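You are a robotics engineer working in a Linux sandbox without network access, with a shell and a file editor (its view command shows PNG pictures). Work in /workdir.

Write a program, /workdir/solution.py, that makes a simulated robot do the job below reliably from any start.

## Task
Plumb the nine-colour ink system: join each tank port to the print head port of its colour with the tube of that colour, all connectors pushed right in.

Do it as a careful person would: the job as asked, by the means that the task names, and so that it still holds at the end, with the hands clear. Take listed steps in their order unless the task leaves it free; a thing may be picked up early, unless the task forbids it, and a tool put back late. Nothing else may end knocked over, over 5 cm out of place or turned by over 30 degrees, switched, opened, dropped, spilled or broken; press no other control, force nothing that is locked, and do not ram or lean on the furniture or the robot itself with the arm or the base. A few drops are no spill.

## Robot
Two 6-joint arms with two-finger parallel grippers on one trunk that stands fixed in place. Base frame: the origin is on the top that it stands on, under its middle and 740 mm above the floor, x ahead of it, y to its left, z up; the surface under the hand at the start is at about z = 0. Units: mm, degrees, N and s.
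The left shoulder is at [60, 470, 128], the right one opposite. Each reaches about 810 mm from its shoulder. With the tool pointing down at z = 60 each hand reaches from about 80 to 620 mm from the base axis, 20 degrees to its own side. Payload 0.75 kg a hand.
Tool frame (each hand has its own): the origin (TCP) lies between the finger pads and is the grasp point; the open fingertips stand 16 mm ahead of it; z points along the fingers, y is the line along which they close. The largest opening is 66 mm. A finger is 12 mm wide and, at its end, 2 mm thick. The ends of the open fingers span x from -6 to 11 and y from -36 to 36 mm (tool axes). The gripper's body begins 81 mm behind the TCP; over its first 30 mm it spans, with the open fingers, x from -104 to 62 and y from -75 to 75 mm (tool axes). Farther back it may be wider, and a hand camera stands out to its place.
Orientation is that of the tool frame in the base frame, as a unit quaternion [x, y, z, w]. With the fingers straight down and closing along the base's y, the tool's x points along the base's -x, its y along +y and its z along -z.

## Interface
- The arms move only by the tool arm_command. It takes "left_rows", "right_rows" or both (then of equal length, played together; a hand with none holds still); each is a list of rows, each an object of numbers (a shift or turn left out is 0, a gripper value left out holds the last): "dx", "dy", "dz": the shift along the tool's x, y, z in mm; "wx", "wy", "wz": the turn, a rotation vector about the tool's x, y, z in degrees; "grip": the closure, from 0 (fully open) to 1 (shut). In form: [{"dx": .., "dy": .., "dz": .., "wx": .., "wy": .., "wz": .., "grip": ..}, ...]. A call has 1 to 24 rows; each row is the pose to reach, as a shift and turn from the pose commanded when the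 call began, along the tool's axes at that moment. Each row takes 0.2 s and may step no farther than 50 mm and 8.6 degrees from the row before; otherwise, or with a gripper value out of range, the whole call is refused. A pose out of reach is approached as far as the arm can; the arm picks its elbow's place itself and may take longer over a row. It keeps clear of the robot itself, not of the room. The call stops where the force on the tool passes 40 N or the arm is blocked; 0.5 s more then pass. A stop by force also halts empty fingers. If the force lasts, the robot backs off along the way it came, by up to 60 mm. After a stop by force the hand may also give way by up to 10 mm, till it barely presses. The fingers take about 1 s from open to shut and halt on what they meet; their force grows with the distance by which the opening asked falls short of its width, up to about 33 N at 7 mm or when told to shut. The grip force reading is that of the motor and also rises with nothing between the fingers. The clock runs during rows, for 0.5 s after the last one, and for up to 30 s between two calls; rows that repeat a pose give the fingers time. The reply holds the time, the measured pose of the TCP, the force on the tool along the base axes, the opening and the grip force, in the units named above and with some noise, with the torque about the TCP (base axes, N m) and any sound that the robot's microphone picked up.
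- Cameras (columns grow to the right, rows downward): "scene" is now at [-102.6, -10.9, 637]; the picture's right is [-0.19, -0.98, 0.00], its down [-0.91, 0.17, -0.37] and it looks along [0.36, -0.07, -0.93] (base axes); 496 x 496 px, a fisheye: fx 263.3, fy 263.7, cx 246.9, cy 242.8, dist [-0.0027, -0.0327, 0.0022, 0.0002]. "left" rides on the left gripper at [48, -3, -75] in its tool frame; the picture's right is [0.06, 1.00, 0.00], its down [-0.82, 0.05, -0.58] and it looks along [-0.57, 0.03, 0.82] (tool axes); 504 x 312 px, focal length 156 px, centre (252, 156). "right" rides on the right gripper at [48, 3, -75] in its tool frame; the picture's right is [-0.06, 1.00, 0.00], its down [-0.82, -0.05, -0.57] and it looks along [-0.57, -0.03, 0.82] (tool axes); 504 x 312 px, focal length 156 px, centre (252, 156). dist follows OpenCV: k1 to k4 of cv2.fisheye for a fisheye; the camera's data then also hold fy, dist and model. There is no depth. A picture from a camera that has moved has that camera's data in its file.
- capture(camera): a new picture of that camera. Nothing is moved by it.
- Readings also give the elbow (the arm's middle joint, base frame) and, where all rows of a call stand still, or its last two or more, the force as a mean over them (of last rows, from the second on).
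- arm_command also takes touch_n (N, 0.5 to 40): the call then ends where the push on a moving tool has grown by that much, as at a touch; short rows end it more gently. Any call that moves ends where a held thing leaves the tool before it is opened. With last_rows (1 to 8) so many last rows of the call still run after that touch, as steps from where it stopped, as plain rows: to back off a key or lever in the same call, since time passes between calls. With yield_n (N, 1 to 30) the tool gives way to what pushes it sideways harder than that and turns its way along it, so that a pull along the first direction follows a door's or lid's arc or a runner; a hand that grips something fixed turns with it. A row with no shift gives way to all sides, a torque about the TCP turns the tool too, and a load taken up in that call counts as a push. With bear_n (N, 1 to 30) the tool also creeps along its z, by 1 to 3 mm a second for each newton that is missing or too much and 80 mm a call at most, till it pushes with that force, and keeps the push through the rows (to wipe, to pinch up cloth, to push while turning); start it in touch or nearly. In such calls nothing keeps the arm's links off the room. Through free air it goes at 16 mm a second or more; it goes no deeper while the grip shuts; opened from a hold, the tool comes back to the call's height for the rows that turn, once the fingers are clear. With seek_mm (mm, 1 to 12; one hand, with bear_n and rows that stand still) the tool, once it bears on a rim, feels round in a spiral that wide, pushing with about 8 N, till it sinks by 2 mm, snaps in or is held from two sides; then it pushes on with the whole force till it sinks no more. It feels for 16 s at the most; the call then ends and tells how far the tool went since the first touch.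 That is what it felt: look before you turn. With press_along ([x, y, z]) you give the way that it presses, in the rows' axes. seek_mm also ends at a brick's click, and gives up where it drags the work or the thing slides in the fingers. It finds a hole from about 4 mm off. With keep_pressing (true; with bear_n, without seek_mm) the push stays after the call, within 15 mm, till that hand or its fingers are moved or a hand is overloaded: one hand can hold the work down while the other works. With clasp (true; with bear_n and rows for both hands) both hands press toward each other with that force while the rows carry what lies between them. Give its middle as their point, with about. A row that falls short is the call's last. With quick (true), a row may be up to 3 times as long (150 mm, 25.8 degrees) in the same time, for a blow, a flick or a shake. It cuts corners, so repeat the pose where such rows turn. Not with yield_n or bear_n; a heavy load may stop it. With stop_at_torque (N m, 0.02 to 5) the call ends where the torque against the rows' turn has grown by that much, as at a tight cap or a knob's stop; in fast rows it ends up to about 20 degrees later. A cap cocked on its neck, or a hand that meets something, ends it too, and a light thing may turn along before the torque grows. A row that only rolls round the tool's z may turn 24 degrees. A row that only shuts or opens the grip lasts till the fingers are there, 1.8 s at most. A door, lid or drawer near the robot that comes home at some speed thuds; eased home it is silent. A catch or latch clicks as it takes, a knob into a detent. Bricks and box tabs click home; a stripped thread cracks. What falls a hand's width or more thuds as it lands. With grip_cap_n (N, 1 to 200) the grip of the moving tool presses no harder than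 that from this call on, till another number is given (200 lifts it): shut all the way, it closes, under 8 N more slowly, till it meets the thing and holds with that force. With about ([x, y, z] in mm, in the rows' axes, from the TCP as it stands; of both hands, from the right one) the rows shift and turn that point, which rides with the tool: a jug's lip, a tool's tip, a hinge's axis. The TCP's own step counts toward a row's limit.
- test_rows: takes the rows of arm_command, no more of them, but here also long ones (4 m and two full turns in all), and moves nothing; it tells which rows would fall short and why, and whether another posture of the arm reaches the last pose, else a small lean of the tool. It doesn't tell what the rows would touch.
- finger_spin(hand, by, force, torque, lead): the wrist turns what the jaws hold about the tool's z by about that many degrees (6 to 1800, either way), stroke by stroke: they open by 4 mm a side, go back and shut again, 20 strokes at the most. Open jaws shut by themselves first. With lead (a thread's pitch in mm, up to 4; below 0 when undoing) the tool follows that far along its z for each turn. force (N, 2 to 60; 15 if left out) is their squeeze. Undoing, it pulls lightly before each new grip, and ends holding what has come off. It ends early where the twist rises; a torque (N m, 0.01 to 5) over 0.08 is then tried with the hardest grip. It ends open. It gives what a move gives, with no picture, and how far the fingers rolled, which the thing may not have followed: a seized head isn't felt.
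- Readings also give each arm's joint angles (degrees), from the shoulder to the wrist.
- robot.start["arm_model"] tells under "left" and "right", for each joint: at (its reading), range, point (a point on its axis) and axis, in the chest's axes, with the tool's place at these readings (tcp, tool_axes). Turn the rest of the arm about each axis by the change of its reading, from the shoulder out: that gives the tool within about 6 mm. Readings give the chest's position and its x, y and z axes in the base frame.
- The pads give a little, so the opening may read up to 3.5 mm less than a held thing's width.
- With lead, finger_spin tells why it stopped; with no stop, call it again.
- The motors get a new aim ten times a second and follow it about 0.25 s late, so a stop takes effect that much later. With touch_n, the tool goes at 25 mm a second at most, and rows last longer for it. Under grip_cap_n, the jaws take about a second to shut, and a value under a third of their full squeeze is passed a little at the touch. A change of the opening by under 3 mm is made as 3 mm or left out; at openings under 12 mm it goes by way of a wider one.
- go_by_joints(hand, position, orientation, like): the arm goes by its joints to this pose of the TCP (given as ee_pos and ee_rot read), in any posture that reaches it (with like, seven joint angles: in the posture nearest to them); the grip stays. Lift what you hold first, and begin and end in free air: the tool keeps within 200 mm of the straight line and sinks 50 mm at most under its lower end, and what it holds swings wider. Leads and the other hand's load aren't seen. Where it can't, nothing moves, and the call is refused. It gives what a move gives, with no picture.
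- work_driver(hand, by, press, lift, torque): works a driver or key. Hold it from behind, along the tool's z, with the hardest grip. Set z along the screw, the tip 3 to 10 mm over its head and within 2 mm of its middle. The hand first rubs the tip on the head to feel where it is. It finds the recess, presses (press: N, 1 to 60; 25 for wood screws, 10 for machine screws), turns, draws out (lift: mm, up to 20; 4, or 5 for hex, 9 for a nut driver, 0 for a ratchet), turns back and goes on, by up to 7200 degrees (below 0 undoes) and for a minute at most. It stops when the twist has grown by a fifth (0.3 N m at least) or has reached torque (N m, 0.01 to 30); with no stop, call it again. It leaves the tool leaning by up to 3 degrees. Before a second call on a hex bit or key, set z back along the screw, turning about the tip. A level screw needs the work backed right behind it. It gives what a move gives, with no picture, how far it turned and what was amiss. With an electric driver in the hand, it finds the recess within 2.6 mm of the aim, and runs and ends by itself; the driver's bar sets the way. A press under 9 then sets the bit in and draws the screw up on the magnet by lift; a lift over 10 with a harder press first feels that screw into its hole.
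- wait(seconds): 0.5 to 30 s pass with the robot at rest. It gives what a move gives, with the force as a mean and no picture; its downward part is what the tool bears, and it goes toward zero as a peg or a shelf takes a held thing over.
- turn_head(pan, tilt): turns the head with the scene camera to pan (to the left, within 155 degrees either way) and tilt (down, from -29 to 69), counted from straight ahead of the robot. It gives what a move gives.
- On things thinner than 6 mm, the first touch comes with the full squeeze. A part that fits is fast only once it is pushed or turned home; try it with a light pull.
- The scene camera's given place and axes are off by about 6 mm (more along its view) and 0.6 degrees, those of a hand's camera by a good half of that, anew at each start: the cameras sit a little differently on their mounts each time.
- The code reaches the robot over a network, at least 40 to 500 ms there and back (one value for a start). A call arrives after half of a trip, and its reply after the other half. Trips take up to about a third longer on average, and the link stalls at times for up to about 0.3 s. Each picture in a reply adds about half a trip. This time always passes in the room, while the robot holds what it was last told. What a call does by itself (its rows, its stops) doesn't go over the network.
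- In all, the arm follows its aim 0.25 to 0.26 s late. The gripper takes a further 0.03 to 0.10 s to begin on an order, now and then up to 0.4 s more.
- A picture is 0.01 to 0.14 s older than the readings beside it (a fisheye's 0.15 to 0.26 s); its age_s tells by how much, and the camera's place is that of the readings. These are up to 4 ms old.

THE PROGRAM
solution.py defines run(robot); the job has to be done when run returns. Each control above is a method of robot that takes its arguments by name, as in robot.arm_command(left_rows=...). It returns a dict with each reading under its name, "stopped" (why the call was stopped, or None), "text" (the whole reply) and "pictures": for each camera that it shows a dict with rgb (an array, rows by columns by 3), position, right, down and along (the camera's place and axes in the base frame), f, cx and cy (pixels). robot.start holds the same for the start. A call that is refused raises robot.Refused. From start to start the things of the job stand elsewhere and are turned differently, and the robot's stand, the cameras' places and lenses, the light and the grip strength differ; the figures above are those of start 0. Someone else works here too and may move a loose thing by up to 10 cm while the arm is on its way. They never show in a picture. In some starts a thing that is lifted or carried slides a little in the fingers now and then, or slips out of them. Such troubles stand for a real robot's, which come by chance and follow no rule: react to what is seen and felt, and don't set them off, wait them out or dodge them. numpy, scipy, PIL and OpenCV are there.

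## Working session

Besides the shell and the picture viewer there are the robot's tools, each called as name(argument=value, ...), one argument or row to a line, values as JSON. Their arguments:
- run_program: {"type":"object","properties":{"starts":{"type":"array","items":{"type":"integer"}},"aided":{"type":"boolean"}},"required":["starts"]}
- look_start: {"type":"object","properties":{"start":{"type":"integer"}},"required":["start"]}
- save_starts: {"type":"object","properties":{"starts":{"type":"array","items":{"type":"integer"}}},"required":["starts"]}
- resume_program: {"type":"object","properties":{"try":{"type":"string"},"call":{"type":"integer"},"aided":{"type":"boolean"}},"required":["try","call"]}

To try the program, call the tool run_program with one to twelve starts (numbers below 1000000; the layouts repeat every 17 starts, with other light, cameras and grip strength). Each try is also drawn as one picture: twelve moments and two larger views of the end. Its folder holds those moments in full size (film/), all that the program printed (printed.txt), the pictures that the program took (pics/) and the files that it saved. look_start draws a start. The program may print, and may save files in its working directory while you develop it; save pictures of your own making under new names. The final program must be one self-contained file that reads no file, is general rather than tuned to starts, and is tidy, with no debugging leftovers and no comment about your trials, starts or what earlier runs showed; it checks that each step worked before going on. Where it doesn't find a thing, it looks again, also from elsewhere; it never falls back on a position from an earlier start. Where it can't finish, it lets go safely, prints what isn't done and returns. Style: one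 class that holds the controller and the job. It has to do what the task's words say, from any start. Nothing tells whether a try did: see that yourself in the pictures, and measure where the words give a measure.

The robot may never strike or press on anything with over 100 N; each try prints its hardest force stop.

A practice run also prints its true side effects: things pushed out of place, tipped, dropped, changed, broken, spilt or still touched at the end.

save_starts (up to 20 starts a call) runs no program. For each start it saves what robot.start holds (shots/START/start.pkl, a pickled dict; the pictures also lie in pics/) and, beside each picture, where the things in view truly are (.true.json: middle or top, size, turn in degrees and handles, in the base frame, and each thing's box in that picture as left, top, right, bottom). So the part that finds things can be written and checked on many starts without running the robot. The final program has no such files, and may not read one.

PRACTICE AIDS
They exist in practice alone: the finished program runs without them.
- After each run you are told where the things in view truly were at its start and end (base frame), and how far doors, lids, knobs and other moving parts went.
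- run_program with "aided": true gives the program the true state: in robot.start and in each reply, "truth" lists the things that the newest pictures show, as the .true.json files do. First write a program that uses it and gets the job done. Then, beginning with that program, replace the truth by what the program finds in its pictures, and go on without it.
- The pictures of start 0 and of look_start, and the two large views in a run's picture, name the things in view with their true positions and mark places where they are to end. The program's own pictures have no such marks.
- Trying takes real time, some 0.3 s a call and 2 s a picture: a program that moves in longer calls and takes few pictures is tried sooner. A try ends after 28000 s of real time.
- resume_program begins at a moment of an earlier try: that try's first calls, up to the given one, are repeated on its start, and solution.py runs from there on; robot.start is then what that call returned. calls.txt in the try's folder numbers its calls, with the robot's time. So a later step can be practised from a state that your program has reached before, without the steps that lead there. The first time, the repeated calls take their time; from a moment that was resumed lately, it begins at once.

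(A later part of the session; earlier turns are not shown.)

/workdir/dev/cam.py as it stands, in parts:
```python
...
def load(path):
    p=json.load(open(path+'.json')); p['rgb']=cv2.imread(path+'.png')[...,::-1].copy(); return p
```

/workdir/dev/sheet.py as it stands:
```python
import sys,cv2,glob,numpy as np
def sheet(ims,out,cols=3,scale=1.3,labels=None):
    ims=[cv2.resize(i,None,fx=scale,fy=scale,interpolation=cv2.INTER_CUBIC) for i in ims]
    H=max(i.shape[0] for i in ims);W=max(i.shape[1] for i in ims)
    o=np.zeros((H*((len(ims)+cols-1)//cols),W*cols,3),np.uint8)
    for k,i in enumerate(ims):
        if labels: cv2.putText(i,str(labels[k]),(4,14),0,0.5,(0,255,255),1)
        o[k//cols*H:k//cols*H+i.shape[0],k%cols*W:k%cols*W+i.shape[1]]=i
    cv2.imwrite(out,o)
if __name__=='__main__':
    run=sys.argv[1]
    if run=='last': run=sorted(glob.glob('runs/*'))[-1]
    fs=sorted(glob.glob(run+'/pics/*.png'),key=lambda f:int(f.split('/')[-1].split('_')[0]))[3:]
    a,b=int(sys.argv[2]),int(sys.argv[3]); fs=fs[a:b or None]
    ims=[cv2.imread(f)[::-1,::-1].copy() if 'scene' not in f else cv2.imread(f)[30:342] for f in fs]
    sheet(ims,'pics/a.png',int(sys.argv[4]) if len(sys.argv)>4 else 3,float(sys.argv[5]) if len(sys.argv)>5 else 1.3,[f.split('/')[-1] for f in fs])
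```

run_program(
  starts=[68,69,70,71,72,73,74,75,76,77,78,80],
)

```text
start 68: the program ran to its end; ended at 1228 s after 781 calls; force stops 0; side effects: none; picture: runs/033_start68/film.png
truly, at the start (base frame, mm): yellow ink tube middle [183.0, 65.0, 3.0]; yellow tube connector middle [150.0, 356.0, 6.0], turned 6.0 degrees; yellow tube connector middle [215.0, -226.0, 6.0], turned 6.0 degrees; blue ink tube middle [237.0, 171.0, 3.0]; blue tube connector middle [241.0, 464.0, 6.0], turned -1.0 degrees; blue tube connector middle [233.0, -122.0, 6.0], turned -1.0 degrees; orange ink tube middle [278.0, 75.0, 3.0]; orange tube connector middle [276.0, 368.0, 6.0], turned 0.0 degrees; orange tube connector middle [279.0, -218.0, 6.0], turned 0.0 degrees; black ink tube middle [310.0, 134.0, 3.0]; black tube connector middle [366.0, 418.0, 6.0], turned -22.0 degrees; black tube connector middle [300.0, -158.0, 6.0], turned 0.0 degrees; pink ink tube middle [306.0, 186.0, 3.0]; pink tube connector middle [283.0, 478.0, 6.0], turned 5.0 degrees; pink tube connector middle [318.0, -107.0, 6.0], turned 2.0 degrees; green ink tube middle [357.0, 117.0, 3.0]
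truly, at the end (base frame, mm): yellow ink tube middle [354.0, 73.0, 16.0]; yellow tube connector middle [488.0, 219.0, 40.0], turned -89.0 degrees; blue ink tube middle [380.0, 161.0, 24.0]; blue tube connector middle [488.0, 371.0, 40.0], turned -88.0 degrees; orange ink tube middle [370.0, -5.0, 17.0]; orange tube connector middle [488.0, 181.0, 40.0], turned -89.0 degrees; black ink tube middle [388.0, 226.0, 19.0]; pink ink tube middle [390.0, 56.0, 19.0]; green ink tube middle [380.0, 47.0, 15.0]; green tube connector middle [488.0, 143.0, 40.0], turned -86.0 degrees; grey ink tube middle [393.0, 186.0, 15.0]; grey tube connector middle [488.0, 409.0, 40.0], turned -89.0 degrees; grey tube connector middle [487.0, 39.0, 40.0], turned 94.0 degrees; red ink tube middle [382.0, 104.0, 14.0]; red tube connector middle [488.0, 295.0, 40.0], turned -87.0 degrees; teal ink tube middle [410.0, 124.0, 13.0]
All nine tubes are plugged in at both ends.

start 69: the program ran to its end; ended at 1236 s after 832 calls; force stops 0; side effects: none; picture: runs/033_start69/film.png
truly, at the start (base frame, mm): yellow ink tube middle [159.0, 156.0, 3.0]; yellow tube connector middle [115.0, -134.0, 6.0], turned -9.0 degrees; blue ink tube middle [240.0, 132.0, 3.0]; blue tube connector middle [240.0, 425.0, 6.0], turned 0.0 degrees; blue tube connector middle [240.0, -161.0, 6.0], turned 0.0 degrees; orange ink tube middle [313.0, 2.0, 3.0]; orange tube connector middle [267.0, 291.0, 6.0], turned 5.0 degrees; orange tube connector middle [354.0, -287.0, 6.0], turned 9.0 degrees; black ink tube middle [297.0, 185.0, 3.0]; black tube connector middle [304.0, 478.0, 6.0], turned -2.0 degrees; black tube connector middle [287.0, -108.0, 6.0], turned -2.0 degrees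; pink ink tube middle [343.0, 212.0, 3.0]; pink tube connector middle [353.0, 504.0, 6.0], turned -2.0 degrees; pink tube connector middle [333.0, -81.0, 7.0], turned -2.0 degrees; green ink tube middle [360.0, 132.0, 3.0]; green tube connector middle [360.0, 425.0, 6.0], turned 0.0 degrees
truly, at the end (base frame, mm): yellow ink tube middle [354.0, 74.0, 16.0]; yellow tube connector middle [488.0, 219.0, 40.0], turned -91.0 degrees; blue ink tube middle [381.0, 159.0, 21.0]; blue tube connector middle [488.0, 371.0, 40.0], turned -88.0 degrees; orange ink tube middle [370.0, -7.0, 17.0]; orange tube connector middle [488.0, 181.0, 40.0], turned -89.0 degrees; orange tube connector middle [488.0, -200.0, 40.0], turned 94.0 degrees; black ink tube middle [389.0, 225.0, 19.0]; black tube connector middle [488.0, 447.0, 40.0], turned -89.0 degrees; pink ink tube middle [387.0, 55.0, 16.0]; green ink tube middle [374.0, 48.0, 15.0]; green tube connector middle [488.0, 143.0, 40.0], turned -88.0 degrees; grey ink tube middle [393.0, 187.0, 15.0]; grey tube connector middle [488.0, 409.0, 39.0], turned -90.0 degrees; grey tube connector middle [488.0, 40.0, 40.0], turned 88.0 degrees; red ink tube middle [383.0, 100.0, 14.0]
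All nine tubes are plugged in at both ends.

start 70: the program ran to its end; ended at 1192 s after 781 calls; force stops 1, the hardest at 40 N; side effects: none; picture: runs/033_start70/film.png
truly, at the start (base frame, mm): yellow ink tube middle [158.0, 102.0, 3.0]; yellow tube connector middle [207.0, 391.0, 6.0], turned -10.0 degrees; yellow tube connector middle [110.0, -187.0, 6.0], turned -9.0 degrees; blue ink tube middle [223.0, 199.0, 3.0]; blue tube connector middle [255.0, 478.0, 6.0], turned -18.0 degrees; blue tube connector middle [279.0, -82.0, 6.0], turned 12.0 degrees; orange ink tube middle [250.0, 75.0, 3.0]; orange tube connector middle [277.0, 365.0, 6.0], turned 3.0 degrees; orange tube connector middle [236.0, -215.0, 6.0], turned 1.0 degrees; black ink tube middle [267.0, 206.0, 4.0]; black tube connector middle [217.0, 493.0, 7.0], turned -1.0 degrees; black tube connector middle [298.0, -82.0, 6.0], turned -4.0 degrees; pink ink tube middle [350.0, 187.0, 3.0]; pink tube connector middle [360.0, 480.0, 6.0], turned -2.0 degrees; pink tube connector middle [340.0, -106.0, 6.0], turned -2.0 degrees; green ink tube middle [326.0, 106.0, 3.0]
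truly, at the end (base frame, mm): yellow ink tube middle [353.0, 71.0, 19.0]; yellow tube connector middle [488.0, 219.0, 40.0], turned -87.0 degrees; blue ink tube middle [389.0, 157.0, 21.0]; blue tube connector middle [488.0, 371.0, 40.0], turned -88.0 degrees; orange ink tube middle [390.0, 24.0, 26.0]; orange tube connector middle [488.0, 181.0, 40.0], turned -89.0 degrees; orange tube connector middle [488.0, -200.0, 40.0], turned -90.0 degrees; black ink tube middle [393.0, 213.0, 26.0]; black tube connector middle [488.0, 447.0, 40.0], turned -89.0 degrees; pink ink tube middle [387.0, 55.0, 15.0]; pink tube connector middle [488.0, 257.0, 40.0], turned -89.0 degrees; green ink tube middle [375.0, 48.0, 16.0]; green tube connector middle [488.0, 143.0, 40.0], turned -88.0 degrees; grey ink tube middle [390.0, 185.0, 18.0]; grey tube connector middle [488.0, 409.0, 40.0], turned -90.0 degrees; grey tube connector middle [488.0, 39.0, 40.0], turned 79.0 degrees
All nine tubes are plugged in at both ends.

start 71: the program ran to its end; ended at 1334 s after 942 calls; force stops 0; side effects: none; picture: runs/033_start71/film.png
truly, at the start (base frame, mm): yellow ink tube middle [181.0, 188.0, 3.0]; yellow tube connector middle [166.0, -104.0, 6.0], turned -3.0 degrees; blue ink tube middle [245.0, 197.0, 3.0]; blue tube connector middle [263.0, 490.0, 6.0], turned -4.0 degrees; blue tube connector middle [230.0, -95.0, 7.0], turned -4.0 degrees; orange ink tube middle [250.0, 92.0, 3.0]; orange tube connector middle [298.0, 379.0, 7.0], turned -27.0 degrees; orange tube connector middle [232.0, -200.0, 6.0], turned -3.0 degrees; black ink tube middle [284.0, 144.0, 3.0]; black tube connector middle [274.0, 437.0, 6.0], turned 2.0 degrees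; black tube connector middle [295.0, -149.0, 6.0], turned 2.0 degrees; pink ink tube middle [322.0, 151.0, 3.0]; pink tube connector middle [314.0, 444.0, 6.0], turned 1.0 degrees; pink tube connector middle [329.0, -142.0, 6.0], turned 1.0 degrees; green ink tube middle [360.0, 132.0, 3.0]; green tube connector middle [360.0, 425.0, 6.0], turned 0.0 degrees
truly, at the end (base frame, mm): yellow ink tube middle [353.0, 77.0, 16.0]; yellow tube connector middle [488.0, 219.0, 40.0], turned -90.0 degrees; blue ink tube middle [389.0, 145.0, 22.0]; blue tube connector middle [488.0, 371.0, 40.0], turned -89.0 degrees; orange ink tube middle [395.0, 29.0, 23.0]; orange tube connector middle [488.0, 181.0, 40.0], turned -91.0 degrees; orange tube connector middle [488.0, -200.0, 40.0], turned 90.0 degrees; black ink tube middle [396.0, 210.0, 23.0]; pink ink tube middle [386.0, 48.0, 17.0]; green ink tube middle [382.0, 54.0, 15.0]; green tube connector middle [488.0, 143.0, 40.0], turned -88.0 degrees; grey ink tube middle [392.0, 186.0, 16.0]; grey tube connector middle [488.0, 409.0, 40.0], turned -90.0 degrees; grey tube connector middle [488.0, 40.0, 40.0], turned 81.0 degrees; red ink tube middle [382.0, 104.0, 14.0]; red tube connector middle [488.0, 295.0, 40.0], turned -89.0 degrees
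All nine tubes are plugged in at both ends.

start 72: the program ran to its end; ended at 1904 s after 1331 calls; force stops 0; side effects: none; picture: runs/033_start72/film.png
truly, at the start (base frame, mm): yellow ink tube middle [236.0, 188.0, 3.0]; yellow tube connector middle [286.0, 476.0, 6.0], turned -9.0 degrees; yellow tube connector middle [172.0, -97.0, 6.0], turned -14.0 degrees; blue ink tube middle [236.0, 116.0, 3.0]; blue tube connector middle [207.0, 405.0, 6.0], turned 8.0 degrees; blue tube connector middle [231.0, -175.0, 6.0], turned 0.0 degrees; orange ink tube middle [268.0, 109.0, 4.0]; orange tube connector middle [268.0, 402.0, 10.0], turned 3.0 degrees; orange tube connector middle [270.0, -183.0, 7.0], turned 0.0 degrees; black ink tube middle [272.0, 180.0, 3.0]; black tube connector middle [240.0, 471.0, 6.0], turned 4.0 degrees; black tube connector middle [295.0, -111.0, 6.0], turned 1.0 degrees; pink ink tube middle [330.0, 108.0, 3.0]; pink tube connector middle [330.0, 401.0, 6.0], turned 0.0 degrees; pink tube connector middle [330.0, -185.0, 6.0], turned 0.0 degrees; green ink tube middle [355.0, 170.0, 3.0]
truly, at the end (base frame, mm): yellow ink tube middle [360.0, 73.0, 16.0]; yellow tube connector middle [488.0, 219.0, 40.0], turned -88.0 degrees; blue ink tube middle [379.0, 160.0, 21.0]; orange ink tube middle [373.0, 1.0, 22.0]; orange tube connector middle [488.0, 181.0, 40.0], turned -90.0 degrees; orange tube connector middle [488.0, -200.0, 40.0], turned -90.0 degrees; black ink tube middle [281.0, 180.0, 14.0]; black tube connector middle [44.0, 252.0, 6.0], turned -70.0 degrees; pink ink tube middle [387.0, 59.0, 17.0]; green ink tube middle [383.0, 47.0, 15.0]; green tube connector middle [488.0,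 143.0, 40.0], turned -87.0 degrees; grey ink tube middle [393.0, 187.0, 15.0]; red ink tube middle [386.0, 100.0, 14.0]; teal ink tube middle [372.0, 142.0, 15.0]; black encoder sensor middle [300.0, -335.0, 11.0], turned -90.0 degrees; pink tube comb middle [230.0, -335.0, 10.0], turned -90.0 degrees
Not done: the black tube is not in its tank port; its connector is not to be seen

start 73: the program ran to its end; ended at 1193 s after 798 calls; force stops 0; side effects: none; picture: runs/033_start73/film.png
truly, at the start (base frame, mm): yellow ink tube middle [227.0, 45.0, 3.0]; yellow tube connector middle [174.0, 332.0, 6.0], turned 8.0 degrees; yellow tube connector middle [273.0, -245.0, 6.0], turned 10.0 degrees; blue ink tube middle [274.0, 197.0, 4.0]; blue tube connector middle [328.0, 484.0, 6.0], turned -9.0 degrees; blue tube connector middle [234.0, -93.0, 7.0], turned -11.0 degrees; orange ink tube middle [205.0, 170.0, 3.0]; orange tube connector middle [228.0, 461.0, 6.0], turned 0.0 degrees; orange tube connector middle [163.0, -119.0, 6.0], turned -7.0 degrees; black ink tube middle [287.0, 135.0, 3.0]; black tube connector middle [284.0, 428.0, 6.0], turned -4.0 degrees; black tube connector middle [293.0, -158.0, 6.0], turned 1.0 degrees; pink ink tube middle [330.0, 108.0, 3.0]; pink tube connector middle [330.0, 401.0, 6.0], turned 0.0 degrees; pink tube connector middle [330.0, -185.0, 6.0], turned 0.0 degrees; green ink tube middle [360.0, 132.0, 3.0]
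truly, at the end (base frame, mm): yellow ink tube middle [358.0, 48.0, 17.0]; yellow tube connector middle [488.0, 219.0, 40.0], turned -86.0 degrees; blue ink tube middle [385.0, 172.0, 22.0]; blue tube connector middle [488.0, 371.0, 40.0], turned -86.0 degrees; orange ink tube middle [373.0, 7.0, 20.0]; orange tube connector middle [488.0, 181.0, 40.0], turned -89.0 degrees; orange tube connector middle [488.0, -200.0, 40.0], turned -90.0 degrees; black ink tube middle [387.0, 225.0, 21.0]; black tube connector middle [488.0, 10.0, 40.0], turned 92.0 degrees; pink ink tube middle [387.0, 50.0, 18.0]; pink tube connector middle [488.0, 257.0, 40.0], turned -87.0 degrees; green ink tube middle [380.0, 55.0, 16.0]; green tube connector middle [488.0, 143.0, 40.0], turned -87.0 degrees; grey ink tube middle [393.0, 186.0, 15.0]; grey tube connector middle [488.0, 40.0, 40.0], turned 90.0 degrees; red ink tube middle [382.0, 108.0, 15.0]
All nine tubes are plugged in at both ends.

start 74: the program ran to its end; ended at 1299 s after 840 calls; force stops 0; side effects: none; picture: runs/033_start74/film.png
truly, at the start (base frame, mm): yellow ink tube middle [217.0, 28.0, 3.0]; yellow tube connector middle [173.0, 317.0, 6.0], turned 7.0 degrees; yellow tube connector middle [261.0, -262.0, 6.0], turned 9.0 degrees; blue ink tube middle [241.0, 132.0, 4.0]; blue tube connector middle [242.0, 425.0, 6.0], turned 0.0 degrees; blue tube connector middle [236.0, -161.0, 7.0], turned -8.0 degrees; orange ink tube middle [255.0, 185.0, 3.0]; orange tube connector middle [223.0, 475.0, 7.0], turned 4.0 degrees; orange tube connector middle [273.0, -107.0, 6.0], turned 5.0 degrees; black ink tube middle [226.0, 188.0, 4.0]; black tube connector middle [265.0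, 477.0, 6.0], turned -3.0 degrees; black tube connector middle [184.0, -102.0, 6.0], turned -4.0 degrees; pink ink tube middle [305.0, 89.0, 3.0]; pink tube connector middle [328.0, 381.0, 6.0], turned -5.0 degrees; pink tube connector middle [281.0, -203.0, 6.0], turned -5.0 degrees; green ink tube middle [360.0, 132.0, 3.0]
truly, at the end (base frame, mm): yellow ink tube middle [354.0, 70.0, 17.0]; yellow tube connector middle [488.0, 219.0, 40.0], turned -86.0 degrees; blue ink tube middle [384.0, 153.0, 23.0]; blue tube connector middle [488.0, 371.0, 40.0], turned -90.0 degrees; orange ink tube middle [378.0, 8.0, 15.0]; orange tube connector middle [488.0, 181.0, 40.0], turned -89.0 degrees; black ink tube middle [391.0, 215.0, 22.0]; black tube connector middle [488.0, 447.0, 40.0], turned -89.0 degrees; pink ink tube middle [384.0, 47.0, 18.0]; pink tube connector middle [488.0, 257.0, 40.0], turned -88.0 degrees; green ink tube middle [384.0, 47.0, 15.0]; green tube connector middle [488.0, 143.0, 40.0], turned -89.0 degrees; grey ink tube middle [397.0, 182.0, 16.0]; red ink tube middle [383.0, 108.0, 15.0]; red tube connector middle [488.0, 295.0, 40.0], turned -88.0 degrees; teal ink tube middle [376.0, 158.0, 14.0]
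All nine tubes are plugged in at both ends.

start 75: the program ran to its end; ended at 1226 s after 1057 calls; force stops 0; side effects: none; picture: runs/033_start75/film.png
truly, at the start (base frame, mm): yellow ink tube middle [260.0, 81.0, 3.0]; yellow tube connector middle [215.0, 371.0, 7.0], turned -172.0 degrees; yellow tube connector middle [316.0, -206.0, 7.0], turned 10.0 degrees; blue ink tube middle [188.0, 205.0, 3.0]; blue tube connector middle [214.0, 496.0, 7.0], turned -1.0 degrees; blue tube connector middle [157.0, -87.0, 6.0], turned -6.0 degrees; orange ink tube middle [228.0, 262.0, 3.0]; orange tube connector middle [279.0, 550.0, 6.0], turned -8.0 degrees; orange tube connector middle [175.0, -27.0, 6.0], turned -10.0 degrees; black ink tube middle [265.0, 202.0, 4.0]; black tube connector middle [197.0, 480.0, 7.0], turned 22.0 degrees; black tube connector middle [252.0, -86.0, 7.0], turned -26.0 degrees; pink ink tube middle [321.0, 167.0, 3.0]; pink tube connector middle [316.0, 460.0, 6.0], turned 1.0 degrees; pink tube connector middle [327.0, -126.0, 6.0], turned 1.0 degrees; green ink tube middle [406.0, 93.0, 3.0]
truly, at the end (base frame, mm): yellow ink tube middle [354.0, 117.0, 16.0]; blue ink tube middle [382.0, 216.0, 21.0]; blue tube connector middle [488.0, 421.0, 40.0], turned -90.0 degrees; orange ink tube middle [370.0, 43.0, 19.0]; orange tube connector middle [488.0, 231.0, 40.0], turned -88.0 degrees; black ink tube middle [389.0, 266.0, 23.0]; black tube connector middle [487.0, 60.0, 40.0], turned -77.0 degrees; pink ink tube middle [384.0, 99.0, 18.0]; pink tube connector middle [488.0, 307.0, 40.0], turned -88.0 degrees; green ink tube middle [382.0, 91.0, 17.0]; green tube connector middle [488.0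, 193.0, 40.0], turned -93.0 degrees; grey ink tube middle [387.0, 243.0, 15.0]; grey tube connector middle [488.0, 89.0, 40.0], turned -87.0 degrees; red ink tube middle [385.0, 161.0, 14.0]; red tube connector middle [488.0, 345.0, 40.0], turned -88.0 degrees; teal ink tube middle [432.0, 171.0, 12.0]
All nine tubes are plugged in at both ends.

start 76: the program ran to its end; ended at 1153 s after 799 calls; force stops 0; side effects: none; picture: runs/033_start76/film.png
truly, at the start (base frame, mm): yellow ink tube middle [195.0, 44.0, 3.0]; yellow tube connector middle [163.0, 336.0, 6.0], turned 6.0 degrees; yellow tube connector middle [227.0, -247.0, 6.0], turned 7.0 degrees; blue ink tube middle [233.0, 132.0, 3.0]; blue tube connector middle [232.0, 425.0, 6.0], turned 0.0 degrees; blue tube connector middle [235.0, -161.0, 6.0], turned 0.0 degrees; orange ink tube middle [295.0, 19.0, 3.0]; orange tube connector middle [275.0, 312.0, 6.0], turned 4.0 degrees; orange tube connector middle [317.0, -273.0, 6.0], turned 3.0 degrees; black ink tube middle [282.0, 196.0, 3.0]; black tube connector middle [282.0, 487.0, 6.0], turned 2.0 degrees; black tube connector middle [221.0, -82.0, 7.0], turned -30.0 degrees; pink ink tube middle [297.0, 75.0, 6.0]; pink tube connector middle [250.0, 352.0, 8.0], turned 20.0 degrees; pink tube connector middle [235.0, -203.0, 7.0], turned -23.0 degrees; green ink tube middle [347.0, 181.0, 3.0]
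truly, at the end (base frame, mm): yellow ink tube middle [353.0, 70.0, 17.0]; yellow tube connector middle [488.0, 219.0, 40.0], turned -85.0 degrees; blue ink tube middle [382.0, 156.0, 22.0]; blue tube connector middle [488.0, 371.0, 40.0], turned -86.0 degrees; orange ink tube middle [371.0, -4.0, 17.0]; orange tube connector middle [488.0, 181.0, 40.0], turned -87.0 degrees; orange tube connector middle [488.0, -200.0, 40.0], turned 92.0 degrees; black ink tube middle [386.0, 228.0, 21.0]; black tube connector middle [488.0, 447.0, 40.0], turned -88.0 degrees; pink ink tube middle [383.0, 45.0, 19.0]; pink tube connector middle [488.0, 257.0, 40.0], turned -89.0 degrees; green ink tube middle [377.0, 53.0, 15.0]; green tube connector middle [488.0, 143.0, 40.0], turned -88.0 degrees; grey ink tube middle [396.0, 184.0, 15.0]; grey tube connector middle [488.0, 409.0, 40.0], turned -90.0 degrees; grey tube connector middle [488.0, 40.0, 40.0], turned 97.0 degrees
All nine tubes are plugged in at both ends.

start 77: the program ran to its end; ended at 1246 s after 996 calls; force stops 0; side effects: none; picture: runs/033_start77/film.png
truly, at the start (base frame, mm): yellow ink tube middle [173.0, 125.0, 3.0]; yellow tube connector middle [182.0, 418.0, 6.0], turned -2.0 degrees; yellow tube connector middle [164.0, -168.0, 6.0], turned 1.0 degrees; blue ink tube middle [204.0, 189.0, 3.0]; blue tube connector middle [229.0, 481.0, 6.0], turned -6.0 degrees; blue tube connector middle [209.0, -101.0, 6.0], turned 13.0 degrees; orange ink tube middle [267.0, 97.0, 3.0]; orange tube connector middle [266.0, 390.0, 6.0], turned 0.0 degrees; orange tube connector middle [268.0, -196.0, 6.0], turned 0.0 degrees; black ink tube middle [345.0, 197.0, 3.0];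 black tube connector middle [394.0, 486.0, 6.0], turned -10.0 degrees; black tube connector middle [296.0, -92.0, 6.0], turned -8.0 degrees; pink ink tube middle [317.0, 110.0, 3.0]; pink tube connector middle [317.0, 403.0, 6.0], turned 0.0 degrees; pink tube connector middle [315.0, -183.0, 6.0], turned -1.0 degrees; green ink tube middle [356.0, 161.0, 3.0]
truly, at the end (base frame, mm): yellow ink tube middle [353.0, 74.0, 17.0]; yellow tube connector middle [488.0, 219.0, 40.0], turned -90.0 degrees; blue ink tube middle [380.0, 161.0, 22.0]; blue tube connector middle [488.0, 371.0, 40.0], turned -90.0 degrees; orange ink tube middle [371.0, -3.0, 17.0]; orange tube connector middle [488.0, 181.0, 40.0], turned -93.0 degrees; orange tube connector middle [488.0, -200.0, 40.0], turned 93.0 degrees; black ink tube middle [389.0, 216.0, 20.0]; pink ink tube middle [384.0, 49.0, 19.0]; pink tube connector middle [488.0, 257.0, 40.0], turned -90.0 degrees; green ink tube middle [375.0, 50.0, 16.0]; green tube connector middle [488.0, 143.0, 40.0], turned -89.0 degrees; grey ink tube middle [384.0, 223.0, 16.0]; grey tube connector middle [488.0, 409.0, 40.0], turned -89.0 degrees; grey tube connector middle [487.0, 40.0, 40.0], turned 91.0 degrees; red ink tube middle [387.0, 105.0, 14.0]
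All nine tubes are plugged in at both ends.

start 78: the program ran to its end; ended at 1113 s after 865 calls; force stops 0; side effects: none; picture: runs/033_start78/film.png
truly, at the start (base frame, mm): yellow ink tube middle [141.0, 191.0, 3.0]; yellow tube connector middle [202.0, 478.0, 6.0], turned -12.0 degrees; yellow tube connector middle [80.0, -95.0, 6.0], turned -12.0 degrees; blue ink tube middle [206.0, 197.0, 3.0]; blue tube connector middle [242.0, 488.0, 6.0], turned -7.0 degrees; blue tube connector middle [169.0, -94.0, 6.0], turned -7.0 degrees; orange ink tube middle [257.0, 75.0, 3.0]; orange tube connector middle [274.0, 367.0, 6.0], turned -3.0 degrees; orange tube connector middle [241.0, -218.0, 6.0], turned -3.0 degrees; black ink tube middle [287.0, 140.0, 3.0]; black tube connector middle [284.0, 433.0, 6.0], turned 0.0 degrees; black tube connector middle [289.0, -153.0, 6.0], turned 0.0 degrees; pink ink tube middle [306.0, 68.0, 4.0]; pink tube connector middle [221.0, 341.0, 10.0], turned 32.0 degrees; pink tube connector middle [323.0, -222.0, 6.0], turned 0.0 degrees; green ink tube middle [360.0, 205.0, 3.0]
truly, at the end (base frame, mm): yellow ink tube middle [354.0, 77.0, 17.0]; yellow tube connector middle [488.0, 219.0, 40.0], turned -87.0 degrees; blue ink tube middle [381.0, 162.0, 24.0]; blue tube connector middle [488.0, 371.0, 40.0], turned -89.0 degrees; orange ink tube middle [382.0, -8.0, 18.0]; orange tube connector middle [488.0, 181.0, 40.0], turned -87.0 degrees; orange tube connector middle [488.0, -200.0, 40.0], turned 92.0 degrees; black ink tube middle [387.0, 224.0, 22.0]; pink ink tube middle [389.0, 49.0, 22.0]; green ink tube middle [382.0, 58.0, 18.0]; green tube connector middle [488.0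, 143.0, 40.0], turned -89.0 degrees; grey ink tube middle [378.0, 198.0, 17.0]; grey tube connector middle [488.0, 409.0, 40.0], turned -89.0 degrees; grey tube connector middle [488.0, 40.0, 40.0], turned 93.0 degrees; red ink tube middle [380.0, 100.0, 15.0]; red tube connector middle [488.0, 295.0, 40.0], turned -88.0 degrees
All nine tubes are plugged in at both ends.

start 80: the program ran to its end; ended at 1202 s after 812 calls; force stops 1, the hardest at 40 N; side effects: none; picture: runs/033_start80/film.png
truly, at the start (base frame, mm): yellow ink tube middle [188.0, 69.0, 3.0]; yellow tube connector middle [230.0, -219.0, 6.0], turned 9.0 degrees; blue ink tube middle [226.0, 181.0, 3.0]; blue tube connector middle [273.0, 467.0, 6.0], turned -12.0 degrees; blue tube connector middle [155.0, -99.0, 6.0], turned -7.0 degrees; orange ink tube middle [261.0, 93.0, 3.0]; orange tube connector middle [256.0, 385.0, 11.0], turned 12.0 degrees; orange tube connector middle [265.0, -200.0, 6.0], turned 1.0 degrees; black ink tube middle [349.0, 24.0, 3.0]; black tube connector middle [308.0, 314.0, 7.0], turned 4.0 degrees; black tube connector middle [387.0, -267.0, 6.0], turned 8.0 degrees; pink ink tube middle [316.0, 112.0, 3.0]; pink tube connector middle [327.0, 404.0, 6.0], turned 2.0 degrees; pink tube connector middle [309.0, -180.0, 6.0], turned -2.0 degrees; green ink tube middle [411.0, 208.0, 5.0]; green tube connector middle [438.0, 491.0, 6.0], turned -2.0 degrees
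truly, at the end (base frame, mm): yellow ink tube middle [354.0, 76.0, 15.0]; yellow tube connector middle [488.0, 219.0, 40.0], turned -90.0 degrees; blue ink tube middle [381.0, 161.0, 21.0]; blue tube connector middle [488.0, 371.0, 40.0], turned -89.0 degrees; orange ink tube middle [384.0, 2.0, 17.0]; orange tube connector middle [488.0, 181.0, 40.0], turned -90.0 degrees; orange tube connector middle [488.0, -200.0, 40.0], turned 90.0 degrees; black ink tube middle [392.0, 221.0, 17.0]; pink ink tube middle [385.0, 43.0, 17.0]; green ink tube middle [400.0, 61.0, 14.0]; green tube connector middle [488.0, 143.0, 40.0], turned 89.0 degrees; grey ink tube middle [399.0, 182.0, 15.0]; grey tube connector middle [488.0, 409.0, 40.0], turned 90.0 degrees; grey tube connector middle [487.0, 39.0, 41.0], turned 63.0 degrees; red ink tube middle [391.0, 102.0, 15.0]; red tube connector middle [488.0, 295.0, 40.0], turned -88.0 degrees
All nine tubes are plugged in at both ends.
```

```bash
cd /workdir/dev; cat > pv.py <<'E'
import glob,cv2,json,numpy as np,sys
from sheet import sheet
r='/workdir/runs/'+sys.argv[1]; a,b=int(sys.argv[2]),int(sys.argv[3]); ims=[];L=[]
for f in sorted(glob.glob(r+'/pics/*_%s.json'%sys.argv[4]),key=lambda f:int(f.split('/')[-1].split('_')[0])):
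    n=int(f.split('/')[-1].split('_')[0])
    if a<=n<=b:
        c=json.load(open(f))
        if len(sys.argv)>5 and sys.argv[5]=='list': L.append('%d%s:%d,%d,%d'%(n,f.split('_')[-1][0],*c['position'])); continue
        im=cv2.imread(f[:-4]+'png')[:230][::-1,::-1].copy(); ims.append(im); L.append('%d %d,%d,%d'%(n,*c['position']))
if ims: sheet(ims,'/workdir/pics/a.png',4,1,L)
else: print(' '.join(L))
E
python3 pv.py 033_start72 60 900 '*t' list; ls ../runs/033_start72/film
```

```text
61r:350,-190,274 64r:221,-191,274 66r:93,-191,275 76l:271,424,270 78l:392,367,273 81l:435,294,108 93l:383,329,104 110r:270,-230,276 112r:406,-184,277 115r:435,-102,113 129r:385,-18,104 145l:267,426,272 147l:349,447,271 150l:408,373,109 161l:384,290,103 176r:269,-233,278 179r:376,-152,275 181r:432,-87,112 192r:384,-108,104 208r:271,-233,276 210r:342,-185,277 212r:396,-107,111 224r:384,24,100 240l:266,425,273 242l:339,432,269 244l:394,346,108 255l:385,404,102 270r:269,-234,278 272r:248,-112,276 274r:298,-33,111 285r:383,4,102 295r:384,5,98 308r:381,6,105 326l:269,425,277 328l:303,459,271 331l:357,386,108 341l:384,139,102 354r:268,-232,279 356r:309,-182,276 358r:361,-102,112 369r:384,-139,102 383l:267,426,272 385l:279,395,270 388l:334,323,106 398l:384,253,101 412l:268,424,271 414l:187,458,271 419l:260,392,107 433l:383,442,104 446r:269,-235,281 448r:282,-194,276 450r:339,-115,112 462r:384,-168,103 476l:270,426,277 478l:234,471,272 481l:277,399,107 492l:383,214,103 507r:267,-231,281 509r:126,-110,276 512r:180,-26,112 523r:384,-78,104 537l:267,425,274 539l:217,398,272 541l:188,250,271 548l:227,283,271 550l:408,219,108 561l:230,355,271 563l:262,297,108 573l:383,175,103 588l:409,291,227 591r:410,-75,231 601l:271,425,272 603l:386,442,271 605l:379,415,272 607l:251,413,271 610l:119,414,271 612l:382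,263,273 614l:251,266,273 616l:124,264,272 618l:381,546,271 620l:249,545,273 622l:121,542,272 624l:383,134,271 626l:252,136,273 628l:122,136,272 633l:270,425,272 635l:387,444,271 637l:381,417,271 639l:252,415,270 642l:122,417,272 644l:382,264,273 646l:251,265,272 648l:123,266,270 650l:382,544,270 652l:251,544,271 654l:121,540,272 656l:380,135,271 658l:253,136,269 660l:122,136,271 665l:273,425,272 667l:387,442,270 669l:380,413,271 671l:251,414,270 674l:120,415,269 676l:381,263,271 678l:252,262,271 680l:120,265,271 682l:380,544,271 684l:250,542,272 686l:120,542,271 688l:381,136,274 690l:252,136,273 692l:121,136,271 704r:267,-234,281 707r:223,-205,276 709r:308,-108,110 719r:384,-198,104 731r:270,-231,274 733r:186,-174,275 735r:238,-99,108 746r:383,-48,103 760l:269,425,278 762l:155,383,272 765l:225,328,110 776l:383,367,103 790l:270,423,273 792l:387,441,271 794l:381,415,272 796l:252,415,274 798l:121,414,270 800l:382,264,270 802l:251,265,272 804l:122,266,271 806l:380,546,271 808l:249,545,272 810l:120,543,272 812l:383,135,272 814l:254,136,272 816l:122,136,273 822l:270,426,272 824l:385,443,271 826l:379,416,273 828l:250,416,272 830l:121,416,271 832l:382,266,272 834l:250,266,272 836l:120,266,271 838l:381,545,271 840l:250,546,270 842l:119,543,270 844l:381,135,273 846l:252,134,272 848l:123,136,272 853l:271,422,273 855l:386,441,272 857l:380,414,272 859l:250,413,272 862l:120,415,270 864l:383,263,272 866l:251,266,273 868l:120,265,271 870l:380,544,271 872l:250,545,273 874l:119,545,272 876l:381,133,271 878l:251,133,272 880l:122,135,273 892l:271,424,275 894l:385,441,272 896l:382,413,272 898l:249,412,271 900l:121,415,271
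00_0s.png
01_52s.png
02_108s.png
03_171s.png
04_273s.png
05_422s.png
06_685s.png
07_846s.png
08_1042s.png
09_1284s.png
10_1584s.png
11_1904s.png
```

View /workdir/runs/033_start72/film.png

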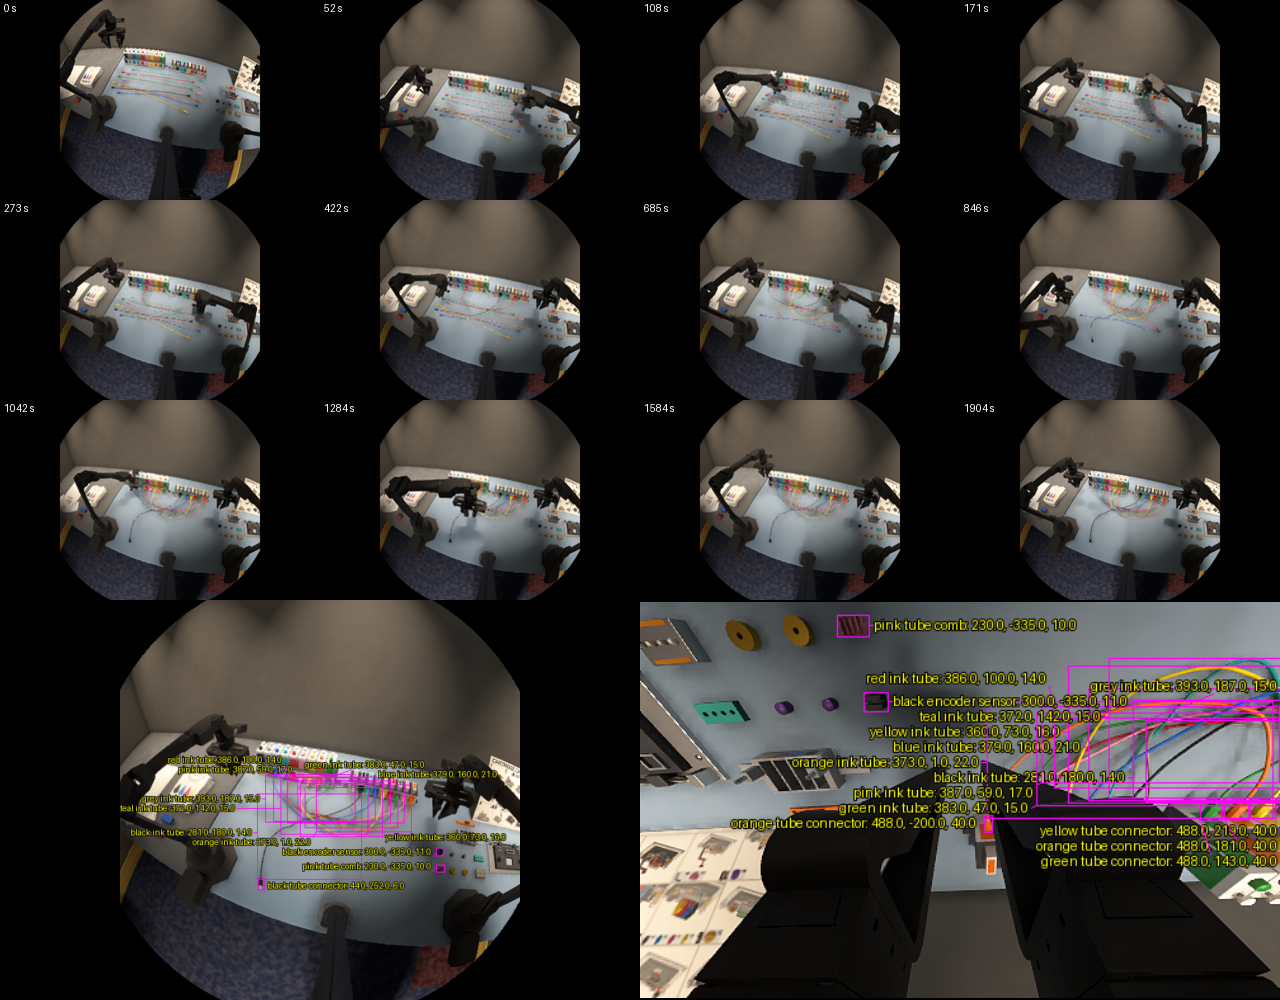

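View /workdir/runs/033_start80/film.png

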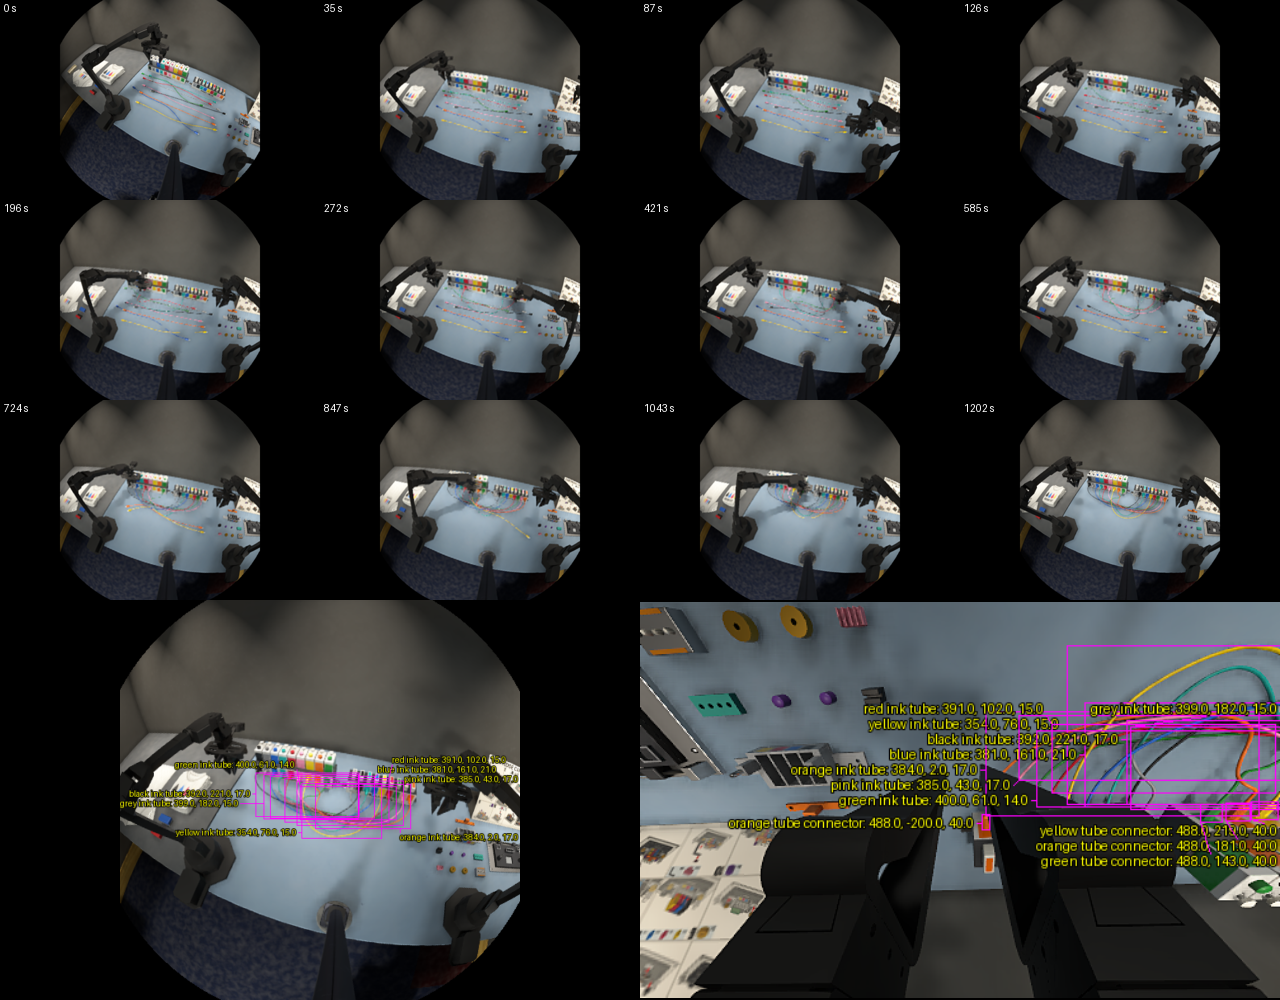

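```bash
cd /workdir/dev; python3 pv.py 033_start72 530 625 left; grep -n . ../runs/033_start72/calls.txt | sed -n 482,540p | cut -d: -f2 | awk '{printf "%s %s %s; ", $1,$2,substr($4,1,3)}'
```

```text
482 689.1 arm; 483 690.6 arm; 484 691.4 arm; 485 692.5 arm; 486 693.7 arm; 487 696.4 arm; 488 698.3 arm; 489 698.4 cap; 490 700.5 arm; 491 700.6 cap; 492 703.1 arm; 493 703.2 cap; 494 703.8 tes; 495 704.0 tes; 496 704.2 tes; 497 704.4 tes; 498 704.5 tes; 499 706.4 arm; 500 706.5 cap; 501 715.0 arm; 502 715.2 cap; 503 717.2 arm; 504 718.4 arm; 505 719.7 arm; 506 720.5 arm; 507 721.8 arm; 508 725.0 arm; 509 726.1 arm; 510 727.6 arm; 511 731.4 arm; 512 731.6 cap; 513 735.3 arm; 514 735.5 cap; 515 737.3 arm; 516 738.6 arm; 517 739.8 arm; 518 740.6 arm; 519 741.7 arm; 520 743.4 arm; 521 747.0 arm; 522 748.3 arm; 523 749.6 arm; 524 749.7 cap; 525 751.6 arm; 526 752.9 arm; 527 754.1 arm; 528 755.4 arm; 529 756.8 arm; 530 758.3 arm; 531 759.7 arm; 532 761.2 arm; 533 762.0 arm; 534 763.1 arm; 535 764.3 arm; 536 767.4 arm; 537 770.3 arm; 538 770.4 cap; 539 773.2 arm; 540 775.9 arm; 
```

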